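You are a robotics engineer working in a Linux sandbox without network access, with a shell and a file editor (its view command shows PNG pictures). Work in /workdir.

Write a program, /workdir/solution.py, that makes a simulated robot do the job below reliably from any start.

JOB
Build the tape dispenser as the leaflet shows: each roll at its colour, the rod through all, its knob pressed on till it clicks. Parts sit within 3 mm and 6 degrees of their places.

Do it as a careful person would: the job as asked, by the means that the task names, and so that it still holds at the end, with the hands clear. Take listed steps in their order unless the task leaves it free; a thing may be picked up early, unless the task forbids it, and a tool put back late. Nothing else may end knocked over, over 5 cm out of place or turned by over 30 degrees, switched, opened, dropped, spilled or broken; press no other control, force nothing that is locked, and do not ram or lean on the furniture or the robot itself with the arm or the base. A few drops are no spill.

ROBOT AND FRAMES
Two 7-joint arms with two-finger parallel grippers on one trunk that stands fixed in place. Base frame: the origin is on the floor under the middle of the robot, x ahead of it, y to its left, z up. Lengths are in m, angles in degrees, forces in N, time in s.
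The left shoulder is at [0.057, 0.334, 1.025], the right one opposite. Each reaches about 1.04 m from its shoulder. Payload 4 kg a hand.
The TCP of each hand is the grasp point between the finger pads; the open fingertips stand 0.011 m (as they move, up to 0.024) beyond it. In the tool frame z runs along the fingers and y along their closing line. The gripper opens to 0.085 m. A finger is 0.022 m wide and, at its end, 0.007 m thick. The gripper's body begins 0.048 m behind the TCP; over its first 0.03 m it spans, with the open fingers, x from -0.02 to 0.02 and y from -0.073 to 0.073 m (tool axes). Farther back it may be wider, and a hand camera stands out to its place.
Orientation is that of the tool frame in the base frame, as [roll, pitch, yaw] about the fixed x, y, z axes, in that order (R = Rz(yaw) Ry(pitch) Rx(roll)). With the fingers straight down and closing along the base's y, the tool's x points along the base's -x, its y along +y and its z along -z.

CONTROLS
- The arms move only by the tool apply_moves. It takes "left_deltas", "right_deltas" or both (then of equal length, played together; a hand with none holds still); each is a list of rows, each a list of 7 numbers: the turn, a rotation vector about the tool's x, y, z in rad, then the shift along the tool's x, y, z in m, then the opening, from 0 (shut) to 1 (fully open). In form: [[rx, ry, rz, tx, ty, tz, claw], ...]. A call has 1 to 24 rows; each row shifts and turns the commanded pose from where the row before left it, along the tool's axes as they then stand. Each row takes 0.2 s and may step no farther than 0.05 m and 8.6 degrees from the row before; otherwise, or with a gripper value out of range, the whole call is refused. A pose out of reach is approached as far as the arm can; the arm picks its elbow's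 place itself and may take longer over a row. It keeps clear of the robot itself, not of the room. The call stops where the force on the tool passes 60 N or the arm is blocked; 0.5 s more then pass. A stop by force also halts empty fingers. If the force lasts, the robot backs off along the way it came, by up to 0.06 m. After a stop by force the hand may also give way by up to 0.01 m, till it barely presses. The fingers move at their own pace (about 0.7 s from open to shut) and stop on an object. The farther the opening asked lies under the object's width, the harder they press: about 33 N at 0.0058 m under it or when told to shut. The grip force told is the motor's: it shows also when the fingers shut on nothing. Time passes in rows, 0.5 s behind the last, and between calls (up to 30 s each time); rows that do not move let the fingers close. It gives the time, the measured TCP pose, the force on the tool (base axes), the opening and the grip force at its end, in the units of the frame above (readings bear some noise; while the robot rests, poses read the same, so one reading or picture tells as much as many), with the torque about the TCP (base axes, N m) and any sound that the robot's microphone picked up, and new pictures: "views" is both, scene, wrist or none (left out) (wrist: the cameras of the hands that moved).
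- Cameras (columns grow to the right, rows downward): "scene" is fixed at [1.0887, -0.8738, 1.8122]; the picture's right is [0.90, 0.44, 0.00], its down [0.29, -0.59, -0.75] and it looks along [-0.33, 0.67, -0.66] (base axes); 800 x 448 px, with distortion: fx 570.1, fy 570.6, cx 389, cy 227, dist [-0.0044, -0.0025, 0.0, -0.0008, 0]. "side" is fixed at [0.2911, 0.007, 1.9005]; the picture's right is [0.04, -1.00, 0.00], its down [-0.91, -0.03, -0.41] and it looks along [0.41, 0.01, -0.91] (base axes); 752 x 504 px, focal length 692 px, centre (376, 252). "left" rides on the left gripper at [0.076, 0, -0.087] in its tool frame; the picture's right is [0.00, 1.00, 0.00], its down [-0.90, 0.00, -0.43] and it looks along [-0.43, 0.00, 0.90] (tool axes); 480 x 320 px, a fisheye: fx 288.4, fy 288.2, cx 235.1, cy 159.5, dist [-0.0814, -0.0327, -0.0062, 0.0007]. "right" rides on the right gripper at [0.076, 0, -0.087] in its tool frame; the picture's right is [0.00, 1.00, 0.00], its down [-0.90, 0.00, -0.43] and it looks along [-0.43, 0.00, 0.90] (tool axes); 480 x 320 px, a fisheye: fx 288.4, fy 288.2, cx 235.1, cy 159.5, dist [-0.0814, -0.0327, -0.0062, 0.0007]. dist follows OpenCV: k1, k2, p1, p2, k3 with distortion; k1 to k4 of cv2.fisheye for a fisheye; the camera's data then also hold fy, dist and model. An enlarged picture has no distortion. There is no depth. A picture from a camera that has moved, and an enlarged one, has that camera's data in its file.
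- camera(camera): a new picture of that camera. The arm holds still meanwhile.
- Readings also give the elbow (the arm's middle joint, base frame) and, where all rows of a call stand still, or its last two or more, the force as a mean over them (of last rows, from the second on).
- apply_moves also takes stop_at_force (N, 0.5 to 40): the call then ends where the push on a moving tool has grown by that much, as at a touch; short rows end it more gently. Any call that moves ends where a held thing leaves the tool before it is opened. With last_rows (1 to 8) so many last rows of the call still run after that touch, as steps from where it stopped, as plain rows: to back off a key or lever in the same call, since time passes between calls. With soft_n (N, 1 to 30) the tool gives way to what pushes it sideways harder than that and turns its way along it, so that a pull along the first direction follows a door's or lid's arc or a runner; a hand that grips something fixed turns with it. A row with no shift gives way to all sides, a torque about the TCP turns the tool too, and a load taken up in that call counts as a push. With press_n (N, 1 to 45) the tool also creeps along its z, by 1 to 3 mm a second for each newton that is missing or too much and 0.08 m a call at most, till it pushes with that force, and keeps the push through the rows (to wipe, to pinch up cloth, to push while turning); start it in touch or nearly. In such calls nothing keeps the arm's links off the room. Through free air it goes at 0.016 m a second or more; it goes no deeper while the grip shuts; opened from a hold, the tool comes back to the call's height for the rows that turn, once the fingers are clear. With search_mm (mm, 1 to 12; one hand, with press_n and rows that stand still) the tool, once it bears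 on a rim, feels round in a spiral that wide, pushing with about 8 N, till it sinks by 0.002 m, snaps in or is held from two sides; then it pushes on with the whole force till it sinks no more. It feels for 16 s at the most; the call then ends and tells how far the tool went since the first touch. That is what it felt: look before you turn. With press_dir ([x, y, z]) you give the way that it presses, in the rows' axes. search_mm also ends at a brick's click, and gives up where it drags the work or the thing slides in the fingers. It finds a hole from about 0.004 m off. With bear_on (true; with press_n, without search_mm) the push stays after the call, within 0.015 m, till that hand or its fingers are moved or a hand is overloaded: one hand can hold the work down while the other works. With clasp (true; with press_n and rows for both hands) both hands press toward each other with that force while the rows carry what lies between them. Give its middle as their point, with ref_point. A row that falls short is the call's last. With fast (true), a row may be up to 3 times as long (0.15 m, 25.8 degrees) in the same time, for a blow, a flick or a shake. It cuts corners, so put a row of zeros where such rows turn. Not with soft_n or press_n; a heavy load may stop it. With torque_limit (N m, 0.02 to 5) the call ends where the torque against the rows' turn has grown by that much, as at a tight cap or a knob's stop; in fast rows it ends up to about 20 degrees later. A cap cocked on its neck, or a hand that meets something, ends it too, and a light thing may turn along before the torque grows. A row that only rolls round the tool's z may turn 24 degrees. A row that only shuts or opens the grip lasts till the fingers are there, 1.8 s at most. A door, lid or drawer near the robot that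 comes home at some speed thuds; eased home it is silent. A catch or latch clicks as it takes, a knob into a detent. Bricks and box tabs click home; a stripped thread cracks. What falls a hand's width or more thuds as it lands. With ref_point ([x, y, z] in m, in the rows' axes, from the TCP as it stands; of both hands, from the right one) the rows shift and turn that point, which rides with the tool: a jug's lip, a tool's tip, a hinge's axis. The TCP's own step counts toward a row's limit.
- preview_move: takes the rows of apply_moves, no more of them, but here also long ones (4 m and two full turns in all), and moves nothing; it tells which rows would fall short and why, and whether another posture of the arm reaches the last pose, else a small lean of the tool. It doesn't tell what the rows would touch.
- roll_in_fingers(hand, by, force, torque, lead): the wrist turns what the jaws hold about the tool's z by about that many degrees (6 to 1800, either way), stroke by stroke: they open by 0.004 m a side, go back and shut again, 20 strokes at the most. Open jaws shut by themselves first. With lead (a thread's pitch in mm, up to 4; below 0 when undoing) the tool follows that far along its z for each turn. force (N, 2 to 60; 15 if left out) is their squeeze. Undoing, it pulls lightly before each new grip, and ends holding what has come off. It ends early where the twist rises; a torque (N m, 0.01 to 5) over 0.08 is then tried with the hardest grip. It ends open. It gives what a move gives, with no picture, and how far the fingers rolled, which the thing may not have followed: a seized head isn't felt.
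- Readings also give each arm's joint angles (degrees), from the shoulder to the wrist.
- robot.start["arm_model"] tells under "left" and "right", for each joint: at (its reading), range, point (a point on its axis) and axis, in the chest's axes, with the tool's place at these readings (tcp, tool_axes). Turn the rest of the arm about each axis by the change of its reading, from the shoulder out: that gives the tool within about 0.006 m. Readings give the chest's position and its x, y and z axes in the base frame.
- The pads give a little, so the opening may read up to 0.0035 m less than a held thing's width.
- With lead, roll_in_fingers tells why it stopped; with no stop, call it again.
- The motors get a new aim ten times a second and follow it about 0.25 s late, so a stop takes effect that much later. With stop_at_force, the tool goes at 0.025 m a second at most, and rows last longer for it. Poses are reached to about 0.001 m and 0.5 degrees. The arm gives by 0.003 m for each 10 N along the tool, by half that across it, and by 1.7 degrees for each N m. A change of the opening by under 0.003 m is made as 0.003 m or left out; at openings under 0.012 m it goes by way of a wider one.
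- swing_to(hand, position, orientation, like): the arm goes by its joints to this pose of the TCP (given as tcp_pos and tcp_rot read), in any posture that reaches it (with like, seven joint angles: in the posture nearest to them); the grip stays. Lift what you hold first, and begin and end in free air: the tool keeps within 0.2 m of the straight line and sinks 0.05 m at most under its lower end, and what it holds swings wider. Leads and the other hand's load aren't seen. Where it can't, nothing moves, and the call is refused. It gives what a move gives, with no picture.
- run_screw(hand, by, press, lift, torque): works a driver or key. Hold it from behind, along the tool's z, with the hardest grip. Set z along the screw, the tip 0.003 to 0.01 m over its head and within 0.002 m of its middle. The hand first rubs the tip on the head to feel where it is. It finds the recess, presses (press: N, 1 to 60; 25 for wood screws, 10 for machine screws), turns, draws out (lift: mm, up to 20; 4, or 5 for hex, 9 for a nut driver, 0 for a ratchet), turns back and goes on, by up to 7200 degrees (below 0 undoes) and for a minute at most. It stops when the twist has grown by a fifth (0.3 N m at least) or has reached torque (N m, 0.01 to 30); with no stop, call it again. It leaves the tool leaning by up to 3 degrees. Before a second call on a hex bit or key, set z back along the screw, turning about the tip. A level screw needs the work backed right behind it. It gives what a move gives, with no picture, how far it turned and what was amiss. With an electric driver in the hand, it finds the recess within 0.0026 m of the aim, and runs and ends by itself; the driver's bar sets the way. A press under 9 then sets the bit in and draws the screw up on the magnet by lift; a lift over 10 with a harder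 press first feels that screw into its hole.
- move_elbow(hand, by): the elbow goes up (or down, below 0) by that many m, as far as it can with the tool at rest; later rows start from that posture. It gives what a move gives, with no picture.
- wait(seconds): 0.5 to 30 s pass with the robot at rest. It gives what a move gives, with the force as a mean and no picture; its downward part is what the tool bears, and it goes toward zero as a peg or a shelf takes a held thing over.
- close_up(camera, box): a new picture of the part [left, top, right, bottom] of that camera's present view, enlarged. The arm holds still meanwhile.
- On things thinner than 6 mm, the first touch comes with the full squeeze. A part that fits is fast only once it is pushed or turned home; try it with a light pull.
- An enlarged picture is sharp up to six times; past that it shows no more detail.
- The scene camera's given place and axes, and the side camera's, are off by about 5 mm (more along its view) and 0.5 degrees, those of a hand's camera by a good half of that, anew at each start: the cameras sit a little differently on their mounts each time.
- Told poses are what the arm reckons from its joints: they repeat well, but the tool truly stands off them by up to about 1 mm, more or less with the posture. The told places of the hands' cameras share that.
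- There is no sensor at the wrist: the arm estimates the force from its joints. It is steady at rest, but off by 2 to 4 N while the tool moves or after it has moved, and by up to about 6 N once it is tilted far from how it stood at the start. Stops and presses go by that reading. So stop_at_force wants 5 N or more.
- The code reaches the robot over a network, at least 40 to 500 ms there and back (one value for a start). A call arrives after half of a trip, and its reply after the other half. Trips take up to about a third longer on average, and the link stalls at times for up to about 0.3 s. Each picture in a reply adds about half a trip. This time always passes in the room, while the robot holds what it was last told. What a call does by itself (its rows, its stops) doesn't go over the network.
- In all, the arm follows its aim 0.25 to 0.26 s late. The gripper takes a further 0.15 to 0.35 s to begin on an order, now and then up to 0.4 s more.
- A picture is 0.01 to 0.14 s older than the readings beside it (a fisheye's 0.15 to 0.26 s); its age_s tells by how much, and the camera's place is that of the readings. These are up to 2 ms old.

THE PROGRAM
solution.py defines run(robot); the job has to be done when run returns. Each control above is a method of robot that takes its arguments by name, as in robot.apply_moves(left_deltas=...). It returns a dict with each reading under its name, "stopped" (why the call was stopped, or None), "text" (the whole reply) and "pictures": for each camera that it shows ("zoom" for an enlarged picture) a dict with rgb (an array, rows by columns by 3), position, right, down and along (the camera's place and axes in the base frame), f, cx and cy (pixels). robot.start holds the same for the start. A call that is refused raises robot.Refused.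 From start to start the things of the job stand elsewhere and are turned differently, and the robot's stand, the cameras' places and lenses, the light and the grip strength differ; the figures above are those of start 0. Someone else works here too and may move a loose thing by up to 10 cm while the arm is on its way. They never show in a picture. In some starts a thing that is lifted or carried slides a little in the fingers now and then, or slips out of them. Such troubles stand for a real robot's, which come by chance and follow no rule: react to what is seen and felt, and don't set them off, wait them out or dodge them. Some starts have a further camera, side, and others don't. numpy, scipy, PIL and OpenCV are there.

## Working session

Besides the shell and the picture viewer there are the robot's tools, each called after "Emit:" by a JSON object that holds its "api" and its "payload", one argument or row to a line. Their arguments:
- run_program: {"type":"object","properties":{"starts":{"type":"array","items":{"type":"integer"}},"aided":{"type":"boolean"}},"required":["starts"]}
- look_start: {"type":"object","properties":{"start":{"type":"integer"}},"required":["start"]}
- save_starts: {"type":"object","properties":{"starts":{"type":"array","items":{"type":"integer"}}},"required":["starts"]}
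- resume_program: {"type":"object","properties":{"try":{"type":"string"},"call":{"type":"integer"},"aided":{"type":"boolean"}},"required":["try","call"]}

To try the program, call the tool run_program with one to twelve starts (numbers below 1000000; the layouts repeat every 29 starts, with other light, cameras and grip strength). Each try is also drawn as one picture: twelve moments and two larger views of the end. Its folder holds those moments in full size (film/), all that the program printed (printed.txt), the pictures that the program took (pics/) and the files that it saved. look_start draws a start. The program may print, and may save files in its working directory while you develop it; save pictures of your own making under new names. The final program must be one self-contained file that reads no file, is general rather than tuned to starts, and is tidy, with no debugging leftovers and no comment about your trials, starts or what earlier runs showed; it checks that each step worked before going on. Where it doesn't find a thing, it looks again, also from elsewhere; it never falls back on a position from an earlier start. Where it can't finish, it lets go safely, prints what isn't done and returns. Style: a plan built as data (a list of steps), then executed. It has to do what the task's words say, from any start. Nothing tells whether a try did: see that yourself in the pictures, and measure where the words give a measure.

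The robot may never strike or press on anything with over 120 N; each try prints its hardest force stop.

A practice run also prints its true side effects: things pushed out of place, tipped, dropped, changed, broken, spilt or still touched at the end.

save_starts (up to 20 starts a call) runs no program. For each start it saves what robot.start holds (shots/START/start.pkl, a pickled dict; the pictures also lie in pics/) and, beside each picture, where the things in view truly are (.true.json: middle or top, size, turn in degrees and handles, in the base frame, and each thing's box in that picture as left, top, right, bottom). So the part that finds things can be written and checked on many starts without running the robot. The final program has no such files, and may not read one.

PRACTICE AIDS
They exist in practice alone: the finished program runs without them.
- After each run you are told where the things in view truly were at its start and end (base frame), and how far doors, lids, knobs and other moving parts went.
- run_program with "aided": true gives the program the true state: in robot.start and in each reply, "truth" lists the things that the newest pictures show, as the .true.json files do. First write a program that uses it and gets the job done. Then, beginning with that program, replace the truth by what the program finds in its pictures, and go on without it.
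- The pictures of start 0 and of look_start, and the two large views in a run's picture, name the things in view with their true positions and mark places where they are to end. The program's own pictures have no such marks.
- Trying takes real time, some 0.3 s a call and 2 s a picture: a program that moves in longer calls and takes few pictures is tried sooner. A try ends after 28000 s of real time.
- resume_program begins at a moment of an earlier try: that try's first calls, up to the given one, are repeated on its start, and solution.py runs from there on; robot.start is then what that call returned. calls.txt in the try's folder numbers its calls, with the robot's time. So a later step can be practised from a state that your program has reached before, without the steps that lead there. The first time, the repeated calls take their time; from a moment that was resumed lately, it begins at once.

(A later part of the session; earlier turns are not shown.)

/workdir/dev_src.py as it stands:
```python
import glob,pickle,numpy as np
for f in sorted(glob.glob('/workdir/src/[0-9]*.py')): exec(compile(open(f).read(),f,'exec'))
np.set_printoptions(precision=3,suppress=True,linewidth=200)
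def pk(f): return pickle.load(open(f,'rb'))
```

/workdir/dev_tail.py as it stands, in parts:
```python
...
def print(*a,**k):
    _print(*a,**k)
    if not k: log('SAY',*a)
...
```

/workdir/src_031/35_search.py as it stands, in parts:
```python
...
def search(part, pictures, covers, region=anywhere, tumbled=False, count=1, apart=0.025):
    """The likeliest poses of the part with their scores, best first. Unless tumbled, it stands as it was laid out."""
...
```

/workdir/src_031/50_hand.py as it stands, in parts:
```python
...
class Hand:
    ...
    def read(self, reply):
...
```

Emit:
{"api": "run_program", "payload": {
  "starts": [100,101,102,103,104,105,106,107,108,109,110,111],
  "aided": false
}}

```text
start 100: the program ran to its end; ended at 526 s after 362 calls; force stops 0; side effects: none; picture: runs/032_start100/film.png
truly, at the start (base frame, m): dispenser base middle [0.711, -0.01, 0.752], turned -86.0 degrees; partition middle [0.735, 0.355, 0.771], turned -90.0 degrees; partition middle [0.735, 0.317, 0.771], turned -90.0 degrees; partition middle [0.735, 0.279, 0.771], turned -90.0 degrees; partition middle [0.735, 0.241, 0.771], turned -90.0 degrees; partition middle [0.735, 0.203, 0.771], turned -90.0 degrees; partition middle [0.735, 0.165, 0.771], turned -90.0 degrees; satin roll middle [0.733, -0.34, 0.772], turned -86.0 degrees; satin roll middle [0.721, -0.187, 0.772], turned -86.0 degrees; satin roll middle [0.736, -0.391, 0.772], turned -86.0 degrees; satin roll middle [0.729, -0.289, 0.772], turned -86.0 degrees; satin roll middle [0.725, -0.238, 0.772], turned -86.0 degrees; steel rod middle [0.634, -0.297, 0.758], turned -176.0 degrees; rod knob middle [0.643, 0.214, 0.755], turned 0.0 degrees; satin roll tray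 middle [0.69, -0.292, 0.749], turned -86.0 degrees; partition tray middle [0.7, 0.26, 0.748], turned -90.0 degrees
truly, at the end (base frame, m): dispenser base middle [0.715, -0.012, 0.752], turned -87.0 degrees; partition middle [0.72, -0.098, 0.775], turned -86.0 degrees; partition middle [0.718, -0.064, 0.775], turned -87.0 degrees; partition middle [0.716, -0.029, 0.775], turned -87.0 degrees; partition middle [0.714, 0.005, 0.775], turned -87.0 degrees; partition middle [0.712, 0.04, 0.775], turned -87.0 degrees; partition middle [0.709, 0.074, 0.775], turned -87.0 degrees; satin roll middle [0.711, 0.057, 0.782], turned -87.0 degrees; satin roll middle [0.713, 0.022, 0.782], turned -87.0 degrees; satin roll middle [0.715, -0.011, 0.782], turned -87.0 degrees; satin roll middle [0.717, -0.046, 0.782], turned -87.0 degrees; satin roll middle [0.719, -0.08, 0.782], turned -87.0 degrees; steel rod middle [0.714, -0.016, 0.785], turned -176.0 degrees; rod knob middle [0.707, 0.09, 0.785], turned 3.0 degrees; satin roll tray middle [0.69, -0.292, 0.749], turned -86.0 degrees; partition tray middle [0.7, 0.259, 0.748], turned -90.0 degrees
The dispenser is built.

start 101: the program ran to its end; ended at 554 s after 368 calls; force stops 0; side effects: none; picture: runs/032_start101/film.png
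truly, at the start (base frame, m): dispenser base middle [0.741, 0.075, 0.752], turned -98.0 degrees; partition middle [0.697, 0.444, 0.771], turned -87.0 degrees; partition middle [0.699, 0.406, 0.771], turned -87.0 degrees; partition middle [0.702, 0.368, 0.771], turned -87.0 degrees; partition middle [0.704, 0.33, 0.771], turned -87.0 degrees; partition middle [0.706, 0.292, 0.771], turned -87.0 degrees; partition middle [0.708, 0.254, 0.771], turned -87.0 degrees; satin roll middle [0.701, -0.246, 0.772], turned -88.0 degrees; satin roll middle [0.696, -0.093, 0.772], turned -88.0 degrees; satin roll middle [0.702, -0.297, 0.772], turned -88.0 degrees; satin roll middle [0.699, -0.195, 0.772], turned -88.0 degrees; satin roll middle [0.698, -0.144, 0.772], turned -88.0 degrees; steel rod middle [0.604, -0.199, 0.758], turned -178.0 degrees; rod knob middle [0.614, 0.298, 0.755], turned 3.0 degrees; satin roll tray middle [0.661, -0.196, 0.749], turned -88.0 degrees; partition tray middle [0.668, 0.347, 0.748], turned -87.0 degrees
truly, at the end (base frame, m): dispenser base middle [0.744, 0.075, 0.752], turned -97.0 degrees; partition middle [0.733, -0.011, 0.775], turned -97.0 degrees; partition middle [0.737, 0.023, 0.775], turned -97.0 degrees; partition middle [0.742, 0.058, 0.775], turned -97.0 degrees; partition middle [0.747, 0.092, 0.775], turned -97.0 degrees; partition middle [0.751, 0.126, 0.775], turned -97.0 degrees; partition middle [0.756, 0.161, 0.775], turned -97.0 degrees; satin roll middle [0.753, 0.144, 0.782], turned -97.0 degrees; satin roll middle [0.749, 0.109, 0.782], turned -97.0 degrees; satin roll middle [0.744, 0.074, 0.782], turned -97.0 degrees; satin roll middle [0.74, 0.041, 0.782], turned -97.0 degrees; satin roll middle [0.736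, 0.007, 0.782], turned -97.0 degrees; steel rod middle [0.743, 0.072, 0.785], turned 172.0 degrees; rod knob middle [0.757, 0.177, 0.785], turned 174.0 degrees; partition tray middle [0.668, 0.348, 0.748], turned -87.0 degrees; yellow t-shirt middle [0.778, -0.556, 0.77], its own corners (two of the hem, then the upper outer ends) [[0.767, -0.524, 0.749], [0.76, -0.55, 0.741], [0.692, -0.614, 0.741], [0.878, -0.529, 0.742]], the middle of its top edge [0.795, -0.6, 0.742], 21% lying open
The dispenser is built.

start 102: the program ran to its end; ended at 572 s after 379 calls; force stops 0; side effects: none; picture: runs/032_start102/film.png
truly, at the start (base frame, m): dispenser base middle [0.717, 0.07, 0.752], turned -81.0 degrees; partition middle [0.673, 0.455, 0.771], turned -75.0 degrees; partition middle [0.683, 0.418, 0.771], turned -75.0 degrees; partition middle [0.693, 0.381, 0.771], turned -75.0 degrees; partition middle [0.702, 0.345, 0.771], turned -75.0 degrees; partition middle [0.712, 0.308, 0.771], turned -75.0 degrees; partition middle [0.722, 0.271, 0.771], turned -75.0 degrees; satin roll middle [0.737, -0.243, 0.772], turned -89.0 degrees; satin roll middle [0.735, -0.09, 0.772], turned -89.0 degrees; satin roll middle [0.738, -0.294, 0.772], turned -89.0 degrees; satin roll middle [0.736, -0.192, 0.772], turned -89.0 degrees; satin roll middle [0.736, -0.141, 0.772], turned -89.0 degrees; steel rod middle [0.641, -0.194, 0.758], turned -179.0 degrees; rod knob middle [0.621, 0.295, 0.755], turned 15.0 degrees; partition tray middle [0.664, 0.354, 0.748], turned -75.0 degrees; satin roll tray middle [0.698, -0.193, 0.749], turned -89.0 degrees
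truly, at the end (base frame, m): dispenser base middle [0.718, 0.07, 0.752], turned -82.0 degrees; partition middle [0.731, -0.016, 0.775], turned -82.0 degrees; partition middle [0.726, 0.018, 0.775], turned -82.0 degrees; partition middle [0.721, 0.052, 0.775], turned -82.0 degrees; partition middle [0.716, 0.086, 0.775], turned -82.0 degrees; partition middle [0.711, 0.121, 0.775], turned -82.0 degrees; partition middle [0.706, 0.155, 0.775], turned -82.0 degrees; satin roll middle [0.708, 0.138, 0.782], turned -82.0 degrees; satin roll middle [0.714, 0.103, 0.782], turned -82.0 degrees; satin roll middle [0.718, 0.07, 0.782], turned -82.0 degrees; satin roll middle [0.723, 0.035, 0.782], turned -82.0 degrees; satin roll middle [0.728, 0.001, 0.782], turned -82.0 degrees; steel rod middle [0.718, 0.066, 0.785], turned -172.0 degrees; rod knob middle [0.703, 0.171, 0.785], turned 8.0 degrees; partition tray middle [0.664, 0.354, 0.748], turned -75.0 degrees; yellow t-shirt middle [0.778, -0.556, 0.77], its own corners (two of the hem, then the upper outer ends) [[0.767, -0.524, 0.749], [0.76, -0.55, 0.741], [0.692, -0.614, 0.741], [0.878, -0.529, 0.742]], the middle of its top edge [0.795, -0.6, 0.742], 21% lying open
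The dispenser is built.

start 103: the program ran to its end; ended at 552 s after 366 calls; force stops 0; side effects: none; picture: runs/032_start103/film.png
truly, at the start (base frame, m): dispenser base middle [0.759, 0.084, 0.752], turned -88.0 degrees; partition middle [0.713, 0.446, 0.771], turned -88.0 degrees; partition middle [0.714, 0.408, 0.771], turned -88.0 degrees; partition middle [0.715, 0.37, 0.771], turned -88.0 degrees; partition middle [0.716, 0.332, 0.771], turned -88.0 degrees; partition middle [0.717, 0.294, 0.771], turned -88.0 degrees; partition middle [0.718, 0.256, 0.771], turned -88.0 degrees; satin roll middle [0.729, -0.24, 0.772], turned -75.0 degrees; satin roll middle [0.688, -0.092, 0.772], turned -75.0 degrees; satin roll middle [0.743, -0.289, 0.772], turned -75.0 degrees; satin roll middle [0.716, -0.191, 0.772], turned -75.0 degrees; satin roll middle [0.702, -0.142, 0.772], turned -75.0 degrees; steel rod middle [0.624, -0.217, 0.758], turned -165.0 degrees; rod knob middle [0.625, 0.302, 0.755], turned 2.0 degrees; satin roll tray middle [0.678, -0.201, 0.749], turned -75.0 degrees; partition tray middle [0.681, 0.35, 0.748], turned -88.0 degrees
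truly, at the end (base frame, m): dispenser base middle [0.764, 0.084, 0.752], turned -88.0 degrees; partition middle [0.767, -0.002, 0.775], turned -88.0 degrees; partition middle [0.766, 0.032, 0.775], turned -88.0 degrees; partition middle [0.764, 0.066, 0.775], turned -88.0 degrees; partition middle [0.763, 0.101, 0.775], turned -88.0 degrees; partition middle [0.762, 0.136, 0.775], turned -88.0 degrees; partition middle [0.761, 0.171, 0.775], turned -88.0 degrees; satin roll middle [0.761, 0.153, 0.782], turned -88.0 degrees; satin roll middle [0.763, 0.118, 0.782], turned -88.0 degrees; satin roll middle [0.764, 0.083, 0.782], turned -88.0 degrees; satin roll middle [0.765, 0.049, 0.782], turned -88.0 degrees; satin roll middle [0.767, 0.014, 0.782], turned -88.0 degrees; steel rod middle [0.763, 0.081, 0.785], turned -178.0 degrees; rod knob middle [0.759, 0.187, 0.785], turned -177.0 degrees; partition tray middle [0.681, 0.349, 0.748], turned -88.0 degrees; yellow t-shirt middle [0.778, -0.556, 0.77], its own corners (two of the hem, then the upper outer ends) [[0.767, -0.524, 0.749], [0.76, -0.55, 0.741], [0.692, -0.614, 0.741], [0.878, -0.529, 0.742]], the middle of its top edge [0.795, -0.6, 0.742], 21% lying open
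The dispenser is built.

start 104: the program ran to its end; ended at 548 s after 378 calls; force stops 0; side effects: none; picture: runs/032_start104/film.png
truly, at the start (base frame, m): dispenser base middle [0.723, -0.004, 0.752], turned -101.0 degrees; partition middle [0.714, 0.359, 0.771], turned -97.0 degrees; partition middle [0.709, 0.321, 0.771], turned -97.0 degrees; partition middle [0.705, 0.283, 0.771], turned -97.0 degrees; partition middle [0.701, 0.245, 0.771], turned -97.0 degrees; partition middle [0.696, 0.208, 0.771], turned -97.0 degrees; partition middle [0.692, 0.17, 0.771], turned -97.0 degrees; satin roll middle [0.709, -0.331, 0.772], turned -96.0 degrees; satin roll middle [0.723, -0.178, 0.772], turned -96.0 degrees; satin roll middle [0.704, -0.381, 0.772], turned -96.0 degrees; satin roll middle [0.713, -0.28, 0.772], turned -96.0 degrees; satin roll middle [0.718, -0.229, 0.772], turned -96.0 degrees; steel rod middle [0.619, -0.272, 0.758], turned 174.0 degrees; rod knob middle [0.607, 0.229, 0.755], turned -7.0 degrees; partition tray middle [0.668, 0.268, 0.748], turned -97.0 degrees; satin roll tray middle [0.675, -0.276, 0.749], turned -96.0 degrees
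truly, at the end (base frame, m): dispenser base middle [0.73, -0.005, 0.752], turned -100.0 degrees; partition middle [0.714, -0.09, 0.775], turned -100.0 degrees; partition middle [0.72, -0.056, 0.775], turned -100.0 degrees; partition middle [0.726, -0.022, 0.775], turned -100.0 degrees; partition middle [0.733, 0.012, 0.775], turned -100.0 degrees; partition middle [0.739, 0.047, 0.775], turned -100.0 degrees; partition middle [0.745, 0.08, 0.775], turned -100.0 degrees; satin roll middle [0.742, 0.063, 0.782], turned -100.0 degrees; satin roll middle [0.736, 0.029, 0.782], turned -100.0 degrees; satin roll middle [0.73, -0.005, 0.782], turned -100.0 degrees; satin roll middle [0.723, -0.039, 0.782], turned -100.0 degrees; satin roll middle [0.717, -0.073, 0.782], turned -100.0 degrees; steel rod middle [0.727, -0.009, 0.785], turned 169.0 degrees; rod knob middle [0.747, 0.095, 0.785], turned -10.0 degrees; satin roll tray middle [0.675, -0.276, 0.749], turned -96.0 degrees; partition tray middle [0.668, 0.265, 0.748], turned -97.0 degrees
The dispenser is built.

start 105: the program ran to its end; ended at 561 s after 364 calls; force stops 0; side effects: none; picture: runs/032_start105/film.png
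truly, at the start (base frame, m): dispenser base middle [0.705, 0.096, 0.752], turned -80.0 degrees; partition middle [0.737, 0.453, 0.771], turned -91.0 degrees; partition middle [0.737, 0.415, 0.771], turned -91.0 degrees; partition middle [0.736, 0.377, 0.771], turned -91.0 degrees; partition middle [0.736, 0.339, 0.771], turned -91.0 degrees; partition middle [0.736, 0.301, 0.771], turned -91.0 degrees; partition middle [0.735, 0.263, 0.771], turned -91.0 degrees; satin roll middle [0.72, -0.226, 0.772], turned -94.0 degrees; satin roll middle [0.73, -0.074, 0.772], turned -94.0 degrees; satin roll middle [0.717, -0.277, 0.772], turned -94.0 degrees; satin roll middle [0.723, -0.175, 0.772], turned -94.0 degrees; satin roll middle [0.727, -0.125, 0.772], turned -94.0 degrees; steel rod middle [0.628, -0.17, 0.758], turned 176.0 degrees; rod knob middle [0.644, 0.313, 0.755], turned -1.0 degrees; satin roll tray middle [0.685, -0.173, 0.749], turned -94.0 degrees
truly, at the end (base frame, m): dispenser base middle [0.71, 0.096, 0.752], turned -80.0 degrees; partition middle [0.724, 0.011, 0.775], turned -80.0 degrees; partition middle [0.718, 0.045, 0.775], turned -80.0 degrees; partition middle [0.712, 0.079, 0.775], turned -80.0 degrees; partition middle [0.706, 0.113, 0.775], turned -80.0 degrees; partition middle [0.7, 0.147, 0.775], turned -80.0 degrees; partition middle [0.694, 0.182, 0.775], turned -80.0 degrees; satin roll middle [0.698, 0.164, 0.782], turned -80.0 degrees; satin roll middle [0.704, 0.13, 0.782], turned -80.0 degrees; satin roll middle [0.71, 0.096, 0.782], turned -80.0 degrees; satin roll middle [0.716, 0.062, 0.782], turned -80.0 degrees; satin roll middle [0.722, 0.028, 0.782], turned -80.0 degrees; steel rod middle [0.709, 0.093, 0.785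], turned -170.0 degrees; rod knob middle [0.69, 0.198, 0.785], turned 10.0 degrees; partition tray middle [0.701, 0.359, 0.748], turned -91.0 degrees; yellow t-shirt middle [0.778, -0.556, 0.77], its own corners (two of the hem, then the upper outer ends) [[0.767, -0.524, 0.749], [0.76, -0.55, 0.741], [0.692, -0.614, 0.741], [0.878, -0.529, 0.742]], the middle of its top edge [0.795, -0.6, 0.742], 21% lying open
The dispenser is built.

start 106: the program ran to its end; ended at 668 s after 364 calls; force stops 0; side effects: none; picture: runs/032_start106/film.png
truly, at the start (base frame, m): dispenser base middle [0.723, 0.109, 0.752], turned -91.0 degrees; partition middle [0.735, 0.455, 0.771], turned -90.0 degrees; partition middle [0.735, 0.417, 0.771], turned -90.0 degrees; partition middle [0.735, 0.379, 0.771], turned -90.0 degrees; partition middle [0.735, 0.341, 0.771], turned -90.0 degrees; partition middle [0.735, 0.303, 0.771], turned -90.0 degrees; partition middle [0.735, 0.265, 0.771], turned -90.0 degrees; satin roll middle [0.706, -0.244, 0.772], turned -89.0 degrees; satin roll middle [0.704, -0.091, 0.772], turned -89.0 degrees; satin roll middle [0.706, -0.295, 0.772], turned -89.0 degrees; satin roll middle [0.705, -0.193, 0.772], turned -89.0 degrees; satin roll middle [0.704, -0.142, 0.772], turned -89.0 degrees; steel rod middle [0.61, -0.195, 0.758], turned -179.0 degrees; rod knob middle [0.643, 0.314, 0.755], turned 0.0 degrees
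truly, at the end (base frame, m): dispenser base middle [0.727, 0.111, 0.752], turned -90.0 degrees; partition middle [0.726, 0.023, 0.775], turned -90.0 degrees; partition middle [0.727, 0.059, 0.775], turned -90.0 degrees; partition middle [0.727, 0.093, 0.775], turned -90.0 degrees; partition middle [0.727, 0.128, 0.775], turned -90.0 degrees; partition middle [0.727, 0.163, 0.775], turned -90.0 degrees; partition middle [0.727, 0.197, 0.775], turned -90.0 degrees; satin roll middle [0.727, 0.18, 0.782], turned -90.0 degrees; satin roll middle [0.727, 0.145, 0.782], turned -90.0 degrees; satin roll middle [0.727, 0.11, 0.782], turned -90.0 degrees; satin roll middle [0.727, 0.076, 0.782], turned -90.0 degrees; satin roll middle [0.727, 0.04, 0.782], turned -90.0 degrees; steel rod middle [0.726, 0.106, 0.785], turned 179.0 degrees; rod knob middle [0.727, 0.212, 0.785], turned 0.0 degrees; partition tray middle [0.7, 0.36, 0.748], turned -90.0 degrees; yellow t-shirt middle [0.778, -0.556, 0.77], its own corners (two of the hem, then the upper outer ends) [[0.767, -0.524, 0.749], [0.76, -0.55, 0.741], [0.692, -0.614, 0.741], [0.878, -0.529, 0.742]], the middle of its top edge [0.795, -0.6, 0.742], 21% lying open
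The dispenser is built.

start 107: the program ran to its end; ended at 553 s after 362 calls; force stops 0; side effects: none; picture: runs/032_start107/film.png
truly, at the start (base frame, m): dispenser base middle [0.721, 0.104, 0.752], turned -85.0 degrees; partition middle [0.735, 0.459, 0.771], turned -93.0 degrees; partition middle [0.732, 0.421, 0.771], turned -93.0 degrees; partition middle [0.73, 0.383, 0.771], turned -93.0 degrees; partition middle [0.728, 0.346, 0.771], turned -93.0 degrees; partition middle [0.726, 0.308, 0.771], turned -93.0 degrees; partition middle [0.723, 0.27, 0.771], turned -93.0 degrees; satin roll middle [0.737, -0.241, 0.772], turned -88.0 degrees; satin roll middle [0.732, -0.088, 0.772], turned -88.0 degrees; satin roll middle [0.739, -0.292, 0.772], turned -88.0 degrees; satin roll middle [0.735, -0.19, 0.772], turned -88.0 degrees; satin roll middle [0.734, -0.139, 0.772], turned -88.0 degrees; steel rod middle [0.64, -0.194, 0.758], turned -178.0 degrees; rod knob middle [0.635, 0.324, 0.755], turned -3.0 degrees; satin roll tray middle [0.697, -0.191, 0.749], turned -88.0 degrees
truly, at the end (base frame, m): dispenser base middle [0.725, 0.103, 0.752], turned -85.0 degrees; partition middle [0.732, 0.017, 0.775], turned -85.0 degrees; partition middle [0.729, 0.051, 0.775], turned -85.0 degrees; partition middle [0.726, 0.086, 0.775], turned -85.0 degrees; partition middle [0.724, 0.121, 0.775], turned -85.0 degrees; partition middle [0.721, 0.154, 0.775], turned -85.0 degrees; partition middle [0.718, 0.189, 0.775], turned -85.0 degrees; satin roll middle [0.719, 0.172, 0.782], turned -85.0 degrees; satin roll middle [0.722, 0.138, 0.782], turned -85.0 degrees; satin roll middle [0.725, 0.104, 0.782], turned -85.0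 degrees; satin roll middle [0.728, 0.068, 0.782], turned -85.0 degrees; satin roll middle [0.731, 0.033, 0.782], turned -85.0 degrees; steel rod middle [0.724, 0.099, 0.785], turned -175.0 degrees; rod knob middle [0.716, 0.205, 0.785], turned 5.0 degrees; partition tray middle [0.695, 0.367, 0.748], turned -93.0 degrees; yellow t-shirt middle [0.778, -0.556, 0.77], its own corners (two of the hem, then the upper outer ends) [[0.767, -0.524, 0.749], [0.76, -0.55, 0.741], [0.692, -0.614, 0.741], [0.878, -0.529, 0.742]], the middle of its top edge [0.795, -0.6, 0.742], 21% lying open
The dispenser is built.

start 108: the program ran to its end; ended at 570 s after 371 calls; force stops 0; side effects: none; picture: runs/032_start108/film.png
truly, at the start (base frame, m): dispenser base middle [0.717, 0.085, 0.752], turned -74.0 degrees; partition middle [0.722, 0.454, 0.771], turned -89.0 degrees; partition middle [0.723, 0.416, 0.771], turned -89.0 degrees; partition middle [0.724, 0.378, 0.771], turned -89.0 degrees; partition middle [0.724, 0.34, 0.771], turned -89.0 degrees; partition middle [0.725, 0.302, 0.771], turned -89.0 degrees; partition middle [0.725, 0.264, 0.771], turned -89.0 degrees; satin roll middle [0.733, -0.239, 0.772], turned -80.0 degrees; satin roll middle [0.708, -0.088, 0.772], turned -80.0 degrees; satin roll middle [0.741, -0.289, 0.772], turned -80.0 degrees; satin roll middle [0.725, -0.188, 0.772], turned -80.0 degrees; satin roll middle [0.716, -0.138, 0.772], turned -80.0 degrees; steel rod middle [0.631, -0.205, 0.758], turned -170.0 degrees; rod knob middle [0.633, 0.312, 0.755], turned 1.0 degrees; partition tray middle [0.689, 0.359, 0.748], turned -89.0 degrees
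truly, at the end (base frame, m): dispenser base middle [0.72, 0.086, 0.752], turned -74.0 degrees; partition middle [0.745, 0.003, 0.775], turned -74.0 degrees; partition middle [0.735, 0.036, 0.775], turned -74.0 degrees; partition middle [0.725, 0.069, 0.775], turned -74.0 degrees; partition middle [0.715, 0.102, 0.775], turned -74.0 degrees; partition middle [0.705, 0.136, 0.775], turned -74.0 degrees; partition middle [0.696, 0.169, 0.775], turned -74.0 degrees; satin roll middle [0.7, 0.152, 0.782], turned -74.0 degrees; satin roll middle [0.71, 0.12, 0.782], turned -74.0 degrees; satin roll middle [0.72, 0.086, 0.782], turned -74.0 degrees; satin roll middle [0.73, 0.052, 0.782], turned -74.0 degrees; satin roll middle [0.74, 0.019, 0.782], turned -74.0 degrees; steel rod middle [0.72, 0.081, 0.785], turned -163.0 degrees; rod knob middle [0.69, 0.183, 0.785], turned 17.0 degrees; partition tray middle [0.689, 0.358, 0.748], turned -89.0 degrees; yellow t-shirt middle [0.778, -0.556, 0.77], its own corners (two of the hem, then the upper outer ends) [[0.767, -0.524, 0.749], [0.76, -0.55, 0.741], [0.692, -0.614, 0.741], [0.878, -0.529, 0.742]], the middle of its top edge [0.795, -0.6, 0.742], 21% lying open
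The dispenser is built.

start 109: the program ran to its end; ended at 576 s after 384 calls; force stops 0; side effects: none; picture: runs/032_start109/film.png
truly, at the start (base frame, m): dispenser base middle [0.709, 0.193, 0.752], turned -111.0 degrees; partition middle [0.735, 0.555, 0.771], turned -90.0 degrees; partition middle [0.735, 0.517, 0.771], turned -90.0 degrees; partition middle [0.735, 0.479, 0.771], turned -90.0 degrees; partition middle [0.735, 0.441, 0.771], turned -90.0 degrees; partition middle [0.735, 0.403, 0.771], turned -90.0 degrees; partition middle [0.735, 0.365, 0.771], turned -90.0 degrees; satin roll middle [0.708, -0.137, 0.772], turned -91.0 degrees; satin roll middle [0.71, 0.016, 0.772], turned -91.0 degrees; satin roll middle [0.707, -0.188, 0.772], turned -91.0 degrees; satin roll middle [0.709, -0.086, 0.772], turned -91.0 degrees; satin roll middle [0.71, -0.035, 0.772], turned -91.0 degrees; steel rod middle [0.614, -0.086, 0.758], turned 179.0 degrees; rod knob middle [0.644, 0.414, 0.755], turned 0.0 degrees; partition tray middle [0.7, 0.46, 0.748], turned -90.0 degrees; satin roll tray middle [0.67, -0.086, 0.749], turned -91.0 degrees
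truly, at the end (base frame, m): dispenser base middle [0.714, 0.192, 0.752], turned -110.0 degrees; partition middle [0.684, 0.111, 0.775], turned -110.0 degrees; partition middle [0.696, 0.143, 0.775], turned -110.0 degrees; partition middle [0.708, 0.175, 0.775], turned -110.0 degrees; partition middle [0.72, 0.208, 0.775], turned -110.0 degrees; partition middle [0.732, 0.24, 0.775], turned -110.0 degrees; partition middle [0.744, 0.273, 0.775], turned -110.0 degrees; satin roll middle [0.738, 0.257, 0.782], turned -110.0 degrees; satin roll middle [0.726, 0.224, 0.782], turned -110.0 degrees; satin roll middle [0.714, 0.191, 0.782], turned -110.0 degrees; satin roll middle [0.702, 0.159, 0.782], turned -110.0 degrees; satin roll middle [0.69, 0.127, 0.782], turned -110.0 degrees; steel rod middle [0.712, 0.187, 0.785], turned 159.0 degrees; rod knob middle [0.75, 0.286, 0.785], turned -21.0 degrees; partition tray middle [0.701, 0.46, 0.748], turned -90.0 degrees; yellow t-shirt middle [0.778, -0.456, 0.77], its own corners (two of the hem, then the upper outer ends) [[0.767, -0.424, 0.749], [0.76, -0.45, 0.741], [0.692, -0.514, 0.741], [0.878, -0.429, 0.742]], the middle of its top edge [0.795, -0.5, 0.742], 21% lying open
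The dispenser is built.

start 110: the program ran to its end; ended at 555 s after 379 calls; force stops 0; side effects: none; picture: runs/032_start110/film.png
truly, at the start (base frame, m): dispenser base middle [0.721, 0.085, 0.752], turned -82.0 degrees; partition middle [0.699, 0.457, 0.771], turned -78.0 degrees; partition middle [0.707, 0.42, 0.771], turned -78.0 degrees; partition middle [0.714, 0.383, 0.771], turned -78.0 degrees; partition middle [0.722, 0.346, 0.771], turned -78.0 degrees; partition middle [0.729, 0.309, 0.771], turned -78.0 degrees; partition middle [0.737, 0.271, 0.771], turned -78.0 degrees; satin roll middle [0.742, -0.24, 0.772], turned -73.0 degrees; satin roll middle [0.697, -0.094, 0.772], turned -73.0 degrees; satin roll middle [0.757, -0.288, 0.772], turned -73.0 degrees; satin roll middle [0.727, -0.191, 0.772], turned -73.0 degrees; satin roll middle [0.712, -0.142, 0.772], turned -73.0 degrees; steel rod middle [0.637, -0.22, 0.758], turned -163.0 degrees; rod knob middle [0.637, 0.301, 0.755], turned 12.0 degrees; satin roll tray middle [0.69, -0.202, 0.749], turned -73.0 degrees
truly, at the end (base frame, m): dispenser base middle [0.723, 0.085, 0.752], turned -82.0 degrees; partition middle [0.735, -0.001, 0.775], turned -82.0 degrees; partition middle [0.73, 0.033, 0.775], turned -82.0 degrees; partition middle [0.725, 0.067, 0.775], turned -82.0 degrees; partition middle [0.72, 0.102, 0.775], turned -82.0 degrees; partition middle [0.715, 0.136, 0.775], turned -82.0 degrees; partition middle [0.711, 0.17, 0.775], turned -82.0 degrees; satin roll middle [0.713, 0.153, 0.782], turned -82.0 degrees; satin roll middle [0.718, 0.118, 0.782], turned -82.0 degrees; satin roll middle [0.723, 0.084, 0.782], turned -82.0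 degrees; satin roll middle [0.728, 0.051, 0.782], turned -82.0 degrees; satin roll middle [0.733, 0.016, 0.782], turned -82.0 degrees; steel rod middle [0.722, 0.081, 0.785], turned -172.0 degrees; rod knob middle [0.707, 0.186, 0.785], turned 8.0 degrees; partition tray middle [0.684, 0.357, 0.748], turned -78.0 degrees; yellow t-shirt middle [0.778, -0.556, 0.77], its own corners (two of the hem, then the upper outer ends) [[0.767, -0.524, 0.749], [0.76, -0.55, 0.741], [0.692, -0.614, 0.741], [0.878, -0.529, 0.742]], the middle of its top edge [0.795, -0.6, 0.742], 21% lying open
The dispenser is built.

start 111: the program ran to its end; ended at 563 s after 386 calls; force stops 0; side effects: none; picture: runs/032_start111/film.png
truly, at the start (base frame, m): dispenser base middle [0.713, 0.043, 0.752], turned -90.0 degrees; partition middle [0.721, 0.407, 0.771], turned -96.0 degrees; partition middle [0.717, 0.369, 0.771], turned -96.0 degrees; partition middle [0.713, 0.331, 0.771], turned -96.0 degrees; partition middle [0.708, 0.293, 0.771], turned -96.0 degrees; partition middle [0.704, 0.256, 0.771], turned -96.0 degrees; partition middle [0.7, 0.218, 0.771], turned -96.0 degrees; satin roll middle [0.703, -0.292, 0.772], turned -92.0 degrees; satin roll middle [0.708, -0.139, 0.772], turned -92.0 degrees; satin roll middle [0.702, -0.343, 0.772], turned -92.0 degrees; satin roll middle [0.705, -0.241, 0.772], turned -92.0 degrees; satin roll middle [0.706, -0.19, 0.772], turned -92.0 degrees; steel rod middle [0.61, -0.239, 0.758], turned 178.0 degrees; rod knob middle [0.614, 0.277, 0.755], turned -6.0 degrees; partition tray middle [0.676, 0.316, 0.748], turned -96.0 degrees; satin roll tray middle [0.666, -0.24, 0.749], turned -92.0 degrees
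truly, at the end (base frame, m): dispenser base middle [0.718, 0.042, 0.752], turned -90.0 degrees; partition middle [0.717, -0.044, 0.775], turned -90.0 degrees; partition middle [0.717, -0.01, 0.775], turned -90.0 degrees; partition middle [0.717, 0.025, 0.775], turned -90.0 degrees; partition middle [0.718, 0.059, 0.775], turned -90.0 degrees; partition middle [0.718, 0.094, 0.775], turned -90.0 degrees; partition middle [0.718, 0.128, 0.775], turned -90.0 degrees; satin roll middle [0.718, 0.112, 0.782], turned -90.0 degrees; satin roll middle [0.718, 0.076, 0.782], turned -90.0 degrees; satin roll middle [0.718, 0.042, 0.782], turned -90.0 degrees; satin roll middle [0.718, 0.007, 0.782], turned -90.0 degrees; satin roll middle [0.717, -0.027, 0.782], turned -90.0 degrees; steel rod middle [0.716, 0.039, 0.785], turned 180.0 degrees; rod knob middle [0.717, 0.145, 0.785], turned 0.0 degrees; partition tray middle [0.676, 0.316, 0.748], turned -96.0 degrees; satin roll tray middle [0.666, -0.24, 0.749], turned -92.0 degrees
knob onto the rod: the knob is not where it was
The dispenser is built.
```

View /workdir/runs/032_start104/film.png

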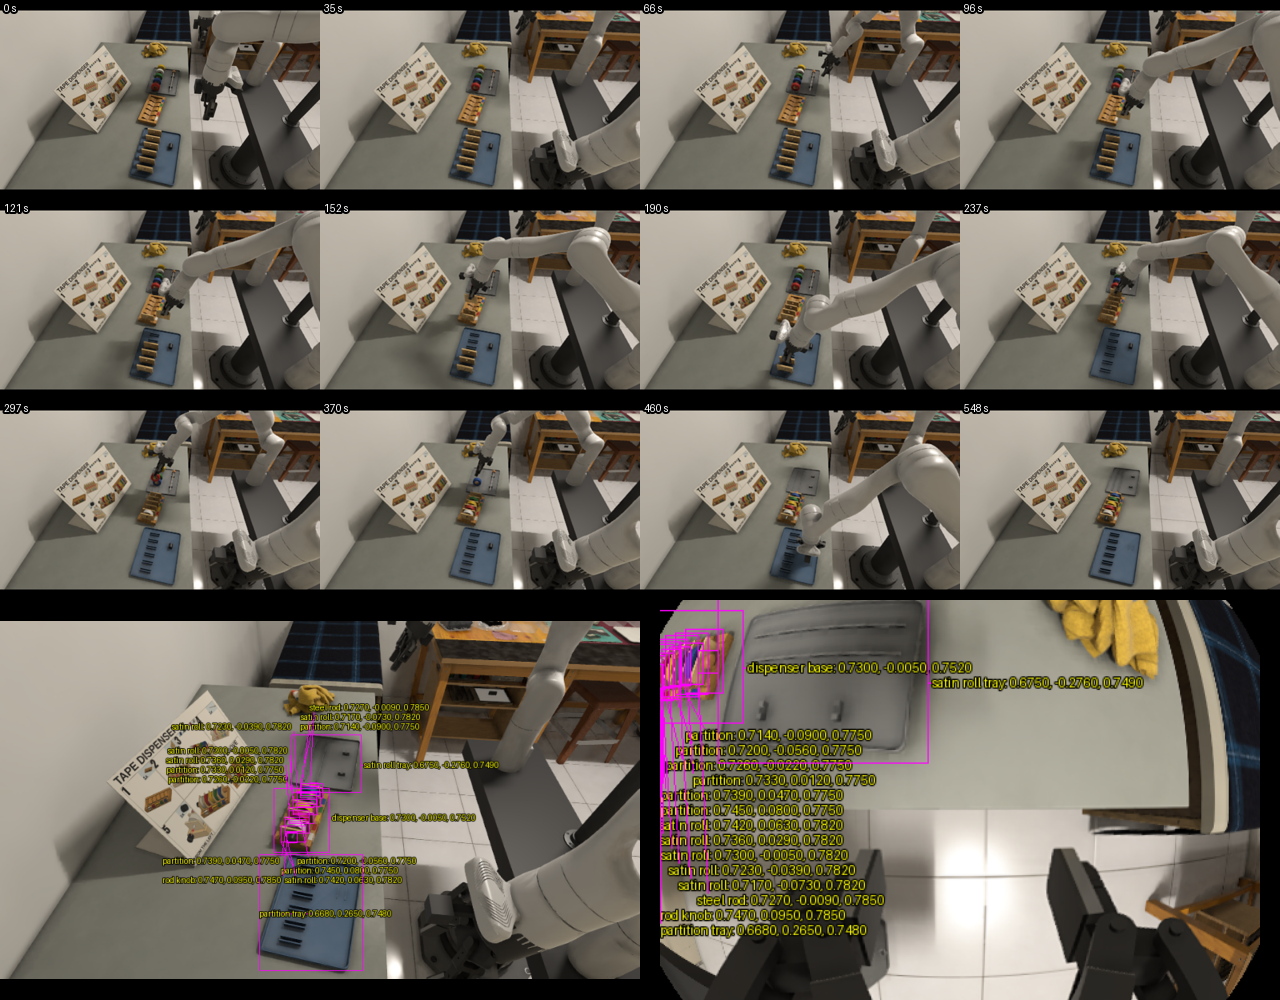

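```bash
cd /workdir && ls runs/032_start104 runs/032_start104/film && ls runs/032_start104/pics | tail -8 && tail -30 runs/032_start104/calls.txt | cut -c1-250; cat t_trace.py; python t_trace.py 031_start53 'dispenser base' | tail -30
```

```text
runs/032_start104:
calls.txt
film
film.png
pics
printed.txt
solution.py

runs/032_start104/film:
00_0s.png
01_35s.png
02_66s.png
03_96s.png
04_121s.png
05_152s.png
06_190s.png
07_237s.png
08_297s.png
09_370s.png
10_460s.png
11_548s.png
414_zoom.json
414_zoom.png
416_zoom.json
416_zoom.png
418_zoom.json
418_zoom.png
420_zoom.json
420_zoom.png
349 522.4 s apply_moves
350 522.5 s close_up
351 523.4 s apply_moves
352 523.4 s close_up
353 526.7 s apply_moves
354 530.8 s apply_moves
355 530.9 s close_up
356 531.8 s apply_moves
357 531.9 s close_up
358 533.3 s apply_moves
359 533.4 s close_up
360 534.3 s apply_moves
361 534.3 s close_up
362 535.8 s apply_moves
363 535.9 s close_up
364 536.8 s apply_moves
365 536.9 s close_up
366 538.3 s apply_moves
367 538.4 s close_up
368 539.3 s apply_moves
369 539.4 s close_up
370 540.8 s apply_moves
371 540.9 s close_up
372 542.0 s apply_moves
373 542.0 s close_up
374 543.5 s apply_moves
375 543.5 s close_up
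376 544.4 s apply_moves
377 544.5 s close_up
378 547.9 s apply_moves
from dev_draw import *
import sys
run,name=sys.argv[1:3];last=None
for f in sorted(glob.glob(f'runs/{run}/v*.pkl')):
    ts=[t for t in pk(f)['truth'] if t['name']==name]
    if ts:
        c=np.r_[np.array(ts[0]['centre'])*1e3,ts[0]['yaw']]
        if last is None or np.abs(c-last).max()>1.5: print(f[-8:-4],c.round(1));last=c
v001 [713.  43. 752. -90.]
v096 [715.  43. 752. -91.]
```

```bash
cd /workdir && cat > t_drift.py <<'E'
from dev_draw import *
import sys,re
for run in sys.argv[1:]:
    log=open(f'runs/{run}/log.txt').read().splitlines()
    step={};cur=''
    for l in log:
        if l.startswith('STEP'): cur=l.split(' ',2)[2]
        m=re.search(r'v\[([\d, ]+)\]',l)
        if m:
            for v in m.group(1).split(','): step.setdefault(int(v),cur)
    last=None;out=[]
    for f in sorted(glob.glob(f'runs/{run}/v*.pkl')):
        ts=[t for t in pk(f)['truth'] if t['name']=='dispenser base']
        if ts:
            c=np.r_[np.array(ts[0]['centre'])[:2]*1e3,ts[0]['yaw']]
            if last is None: last=c
            if np.abs(c-last).max()>0.5: out.append(f"v{f[-7:-4]}({step.get(int(f[-7:-4]),'?')[:14]}) {(c-last).round(0)}");last=c
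    print(run,'; '.join(out))
E
python t_drift.py 031_start{46,49,50,51,52,53,54,55,56,57} 030_start{39,40,41,42,43,44}; grep -n -A28 "STEP.*knob pressed" runs/031_start50/log.txt | cut -c1-200
```

```text
031_start46 v026(partition into) [1. 0. 0.]; v041(partition into) [-1.  0.  0.]; v046(partition into) [1. 0. 0.]; v051(partition into) [ 0. -1.  0.]; v099(last look at r) [3. 2. 0.]
031_start49 v036(partition into) [1. 0. 0.]; v046(partition into) [ 0. -1.  0.]; v096(last look at r) [ 1. -1.  0.]
031_start50 v031(partition into) [1. 0. 0.]; v106(last look at r) [ 1.  0. -1.]
031_start51 v026(partition into) [0. 1. 0.]; v031(partition into) [ 1. -1.  0.]; v046(partition into) [1. 0. 0.]; v051(partition into) [-1. -1.  0.]; v079(roll onto mark) [1. 0. 0.]; v104(last look at r) [2. 1. 1.]
031_start52 v031(partition into) [1. 1. 0.]; v044(partition into) [-1.  0.  0.]; v049(partition into) [1. 0. 0.]; v054(partition into) [ 0. -1.  0.]; v059(partition into) [0. 1. 0.]; v107(last look at r) [ 3. -1.  0.]
031_start53 v096(last look at r) [ 2.  0. -1.]
031_start54 v051(partition into) [1. 0. 0.]; v061(roll onto mark) [ 0. -1.  0.]; v096(last look at r) [2. 1. 1.]
031_start55 v026(partition into) [ 0. -1. -1.]; v093(rod through al) [1. 0. 0.]; v096(rod through al) [0. 1. 0.]; v104(last look at r) [4. 0. 0.]
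031_start56 v026(partition into) [0. 1. 0.]; v031(partition into) [1. 0. 0.]; v036(partition into) [1. 0. 0.]; v046(partition into) [ 1. -1.  0.]; v106(last look at r) [2. 0. 0.]
031_start57 v026(partition into) [ 0.  0. -1.]; v036(partition into) [1. 0. 0.]; v041(partition into) [ 1. -1.  0.]; v051(partition into) [0. 0. 1.]; v099(last look at r) [1. 0. 0.]
030_start39 v026(partition into) [1. 1. 0.]; v031(partition into) [ 0. -1.  0.]; v036(partition into) [0. 1. 0.]; v041(partition into) [ 0. -1.  0.]; v046(partition into) [1. 0. 0.]; v097(last look at r) [0. 1. 0.]
030_start40 v041(partition into) [-1.  0.  0.]; v046(partition into) [1. 0. 0.]; v101(last look at r) [3. 0. 0.]
030_start41 v031(partition into) [1. 0. 0.]; v033(partition into) [-1.  0.  0.]; v048(partition into) [ 0. -1.  0.]; v053(partition into) [1. 0. 0.]; v109(last look at r) [2. 0. 0.]
030_start42 v072(partition into) [ 0. -1. -1.]; v121(last look at r) [1. 0. 1.]
030_start43 v031(partition into) [1. 1. 0.]; v036(partition into) [-1.  0.  0.]; v099(last look at r) [2. 0. 1.]
030_start44 v031(partition into) [ 0.  0. -1.]; v041(partition into) [0. 0. 1.]; v096(last look at r) [ 3.  0. -1.]
437:STEP #341 knob pressed till it clicks
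438-    #342 t541.4 apply r p [748.6 -43.5 801.6] F [-0.8, -0.4, -0.4] w 0.0 q [ 10  67  -1  48 -36  59 -64]
439-    #343 t542.8 apply l p [679.2 224.1 808.1] F [0.6, -0.7, -1.4] w 0.0323 q [ 14  54  23  71 -39  59 -85]
440-    #344 t544.3 apply l p [678.7 224.4 807.9] F [-0.9, -1.7, -0.4] w 0.0 q [ 14  54  23  71 -39  59 -84]
441-    #345 t546.2 apply l p [683.  210.6 807.6] F [-1.6, 0.5, -1.6] w 0.0 q [ 15  54  23  70 -39  59 -86]
442-    #346 t548.4 apply l p [683.5 209.9 807.4] F [-2.5, 5.9, -1.0] w 0.0 q [ 15  55  23  70 -39  60 -87]
443-    #346 t548.4 apply r p [749.7 -44.1 801.4] F [0.1, -6.1, 0.7] w 0.0 q [ 10  67  -1  47 -36  59 -64]
444-    #347 t550.6 apply l p [684.3 209.4 807.5] F [-5.5, 11.1, 0.3] w 0.0 q [ 16  55  24  69 -39  60 -88]
445-    #347 t550.6 apply r p [750.7 -44.1 801.6] F [0.8, -11.9, 0.9] w 0.0 q [ 10  67  -1  47 -35  59 -64]
446-    #348 t552.9 apply l p [685.6 208.8 807.6] F [-6.8, 16.7, 0.9] w 0.0 q [ 16  55  24  69 -38  60 -89]
447-    #348 t552.9 apply r p [751.2 -44.3 801.8] F [2.9, -17.4, 1.6] w 0.0 q [ 10  67   0  48 -35  59 -65]
448-    #349 t555.1 apply l p [686.7 207.5 808. ] F [-9.9, 23.5, 4.0] w 0.0 q [ 16  55  24  68 -38  60 -90] heard: snap
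449-    #349 t555.1 apply r p [751.4 -44.4 802.2] F [4.4, -23.3, 2.2] w 0.0 q [ 11  66   0  48 -35  58 -65] heard: snap
450-    #350 t556.7 apply l p [683.3 210.5 807.8] F [-3.2, 6.4, 0.3] w 0.0 q [ 15  54  23  70 -39  59 -87]
451-    #350 t556.7 apply r p [749.8 -42.5 801.7] F [1.3, -7.7, 1.6] w 0.0 q [ 10  67  -1  47 -36  59 -64]
452-    #351 t558.4 apply l p [684.1 208.7 807.7] F [-1.9, 5.8, -1.1] w 0.0 q [ 15  55  23  70 -39  60 -87]
453-    #351 t558.4 apply r p [749.9 -44.9 801.7] F [0.7, -4.9, 0.4] w 0.0 q [ 10  67  -1  47 -36  60 -64]
454-    #352 t560.8 apply l p [673.7 242.  808.1] F [-1.7, -1.1, -2.0] w 0.0 q [ 12  53  23  73 -39  58 -83]
455-    #352 t560.8 apply r p [758.3 -78.8 801.1] F [-1.1, 0.5, -0.2] w 0.0 q [  6  68  -1  45 -35  62 -62]
456-STEP #352 last look at rod, rolls and knob
457-    #353 t562.4 apply l p [673.8 241.7 849.7] F [-1.1, -0.8, -1.2] w 0.0 q [ 13  50  24  71 -37  63 -85]
458-    #354 t565.3 apply l p [576.7 350.9 939.7] F [-2.0, -1.3, -2.8] w 0.0 q [ -1  25  14  99 -28  47 -25]
459-    #355 t568.3 apply l p [ 479.9  460.3 1030.3] F [-0.7, -3.0, -1.3] w 0.0 q [-15   4  10 111 -16  43  35]
460-    #356 t570.2 apply r p [758.2 -78.8 854. ] F [-1.8, 0.1, 0.3] w 0.0603 q [  7  64  -1  43 -34  67 -65]
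461-    #357 t572.6 apply r p [716.7 -45.8 893.5] F [-0.2, 0.4, 0.3] w 0.0603 q [ 23  54   8  51 -14  63 -52]
462-    #358 t575.3 apply r p [673.5 -12.9 932. ] F [-1.4, -0.2, -0.4] w 0.0603 q [ 40  43  13  71   7  45 -37]
463-  #359 f156 v[106] track_base base 0.96/0.91/404 d [ 1.9 -0.3 -0.7  0.   0.  -0.3] err [ 0.5 -1.3  0.9] yaw 0.1 tilt 0
464-    #360 t576.4 apply r p [673.5 -12.9 931.8] F [-1.4, -0.2, -0.4] w 0.0603 q [ 40  43  13  71   7  45 -37]
465-  #361 f157 v[107] offset rod 0.92/0.89/34 d [-1.7  0.4  0.3  0.   0.   0. ] err [-0.2 -1.   1.3] yaw 0.1 tilt 90
```

```bash
cd /workdir && cat > t_end.py <<'E'
import numpy as np
# true end places in mm: base, six partitions (right to left), five rolls (left to right), rod, knob
D={100:"715 -12|720 -98|718 -64|716 -29|714 5|712 40|709 74|711 57|713 22|715 -11|717 -46|719 -80|714 -16|707 90",
101:"744 75|733 -11|737 23|742 58|747 92|751 126|756 161|753 144|749 109|744 74|740 41|736 7|743 72|757 177",
102:"718 70|731 -16|726 18|721 52|716 86|711 121|706 155|708 138|714 103|718 70|723 35|728 1|718 66|703 171",
103:"764 84|767 -2|766 32|764 66|763 101|762 136|761 171|761 153|763 118|764 83|765 49|767 14|763 81|759 187",
104:"730 -5|714 -90|720 -56|726 -22|733 12|739 47|745 80|742 63|736 29|730 -5|723 -39|717 -73|727 -9|747 95",
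105:"710 96|724 11|718 45|712 79|706 113|700 147|694 182|698 164|704 130|710 96|716 62|722 28|709 93|690 198",
106:"727 111|726 23|727 59|727 93|727 128|727 163|727 197|727 180|727 145|727 110|727 76|727 40|726 106|727 212",
107:"725 103|732 17|729 51|726 86|724 121|721 154|718 189|719 172|722 138|725 104|728 68|731 33|724 99|716 205",
108:"720 86|745 3|735 36|725 69|715 102|705 136|696 169|700 152|710 120|720 86|730 52|740 19|720 81|690 183",
109:"714 192|684 111|696 143|708 175|720 208|732 240|744 273|738 257|726 224|714 191|702 159|690 127|712 187|750 286",
110:"723 85|735 -1|730 33|725 67|720 102|715 136|711 170|713 153|718 118|723 84|728 51|733 16|722 81|707 186",
111:"718 42|717 -44|717 -10|717 25|718 59|718 94|718 128|718 112|718 76|718 42|718 7|717 -27|716 39|717 145"}
for s,t in D.items():
    p=np.array([list(map(float,q.split())) for q in t.split('|')]);b=p[0];ax=p[6]-p[1];ax/=np.linalg.norm(ax)
    want=np.r_[34.7*(np.arange(6)-2.5),34.7*(2-np.arange(5)),-3,103]
    e=np.linalg.norm(p[1:]-b-want[:,None]*ax,axis=1)
    print(s,'partitions %.1f rolls %.1f rod %.1f knob %.1f  knob-rod %.1f'%(e[:6].max(),e[6:11].max(),e[11],e[12],(p[13]-p[12])@ax))
E
python t_end.py
python - <<'E'
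import glob,cv2,numpy as np
tiles=[]
for s in range(100,112):
    fs=sorted(glob.glob(f'/workdir/runs/032_start{s}/pics/*_zoom.png'))
    im=cv2.imread(fs[-6]);k=min(420/im.shape[1],260/im.shape[0]);im=cv2.resize(im,None,fx=k,fy=k,interpolation=cv2.INTER_AREA)
    t=np.zeros((260,420,3),np.uint8);t[:im.shape[0],:im.shape[1]]=im;cv2.putText(t,str(s),(5,20),0,0.7,(255,255,255),2);tiles.append(t)
cv2.imwrite('/workdir/tmp/end12.png',np.vstack([np.hstack(tiles[i:i+3]) for i in range(0,12,3)]))
E
```

```text
100 partitions 0.8 rolls 1.3 rod 1.6 knob 1.6  knob-rod 106.2
101 partitions 0.7 rolls 1.4 rod 0.6 knob 0.7  knob-rod 105.9
102 partitions 1.3 rolls 1.7 rod 1.1 knob 0.9  knob-rod 106.1
103 partitions 0.9 rolls 1.0 rod 1.1 knob 1.4  knob-rod 106.1
104 partitions 0.9 rolls 0.8 rod 2.7 knob 2.0  knob-rod 105.9
105 partitions 1.2 rolls 0.4 rod 1.5 knob 2.3  knob-rod 106.7
106 partitions 1.3 rolls 1.7 rod 2.2 knob 2.1  knob-rod 106.0
107 partitions 0.9 rolls 1.0 rod 1.6 knob 0.9  knob-rod 106.3
108 partitions 0.6 rolls 0.7 rod 2.3 knob 2.0  knob-rod 106.3
109 partitions 0.8 rolls 1.0 rod 2.4 knob 2.6  knob-rod 106.0
110 partitions 0.9 rolls 1.4 rod 1.8 knob 2.0  knob-rod 106.1
111 partitions 1.0 rolls 0.7 rod 2.0 knob 1.6  knob-rod 106.0
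```

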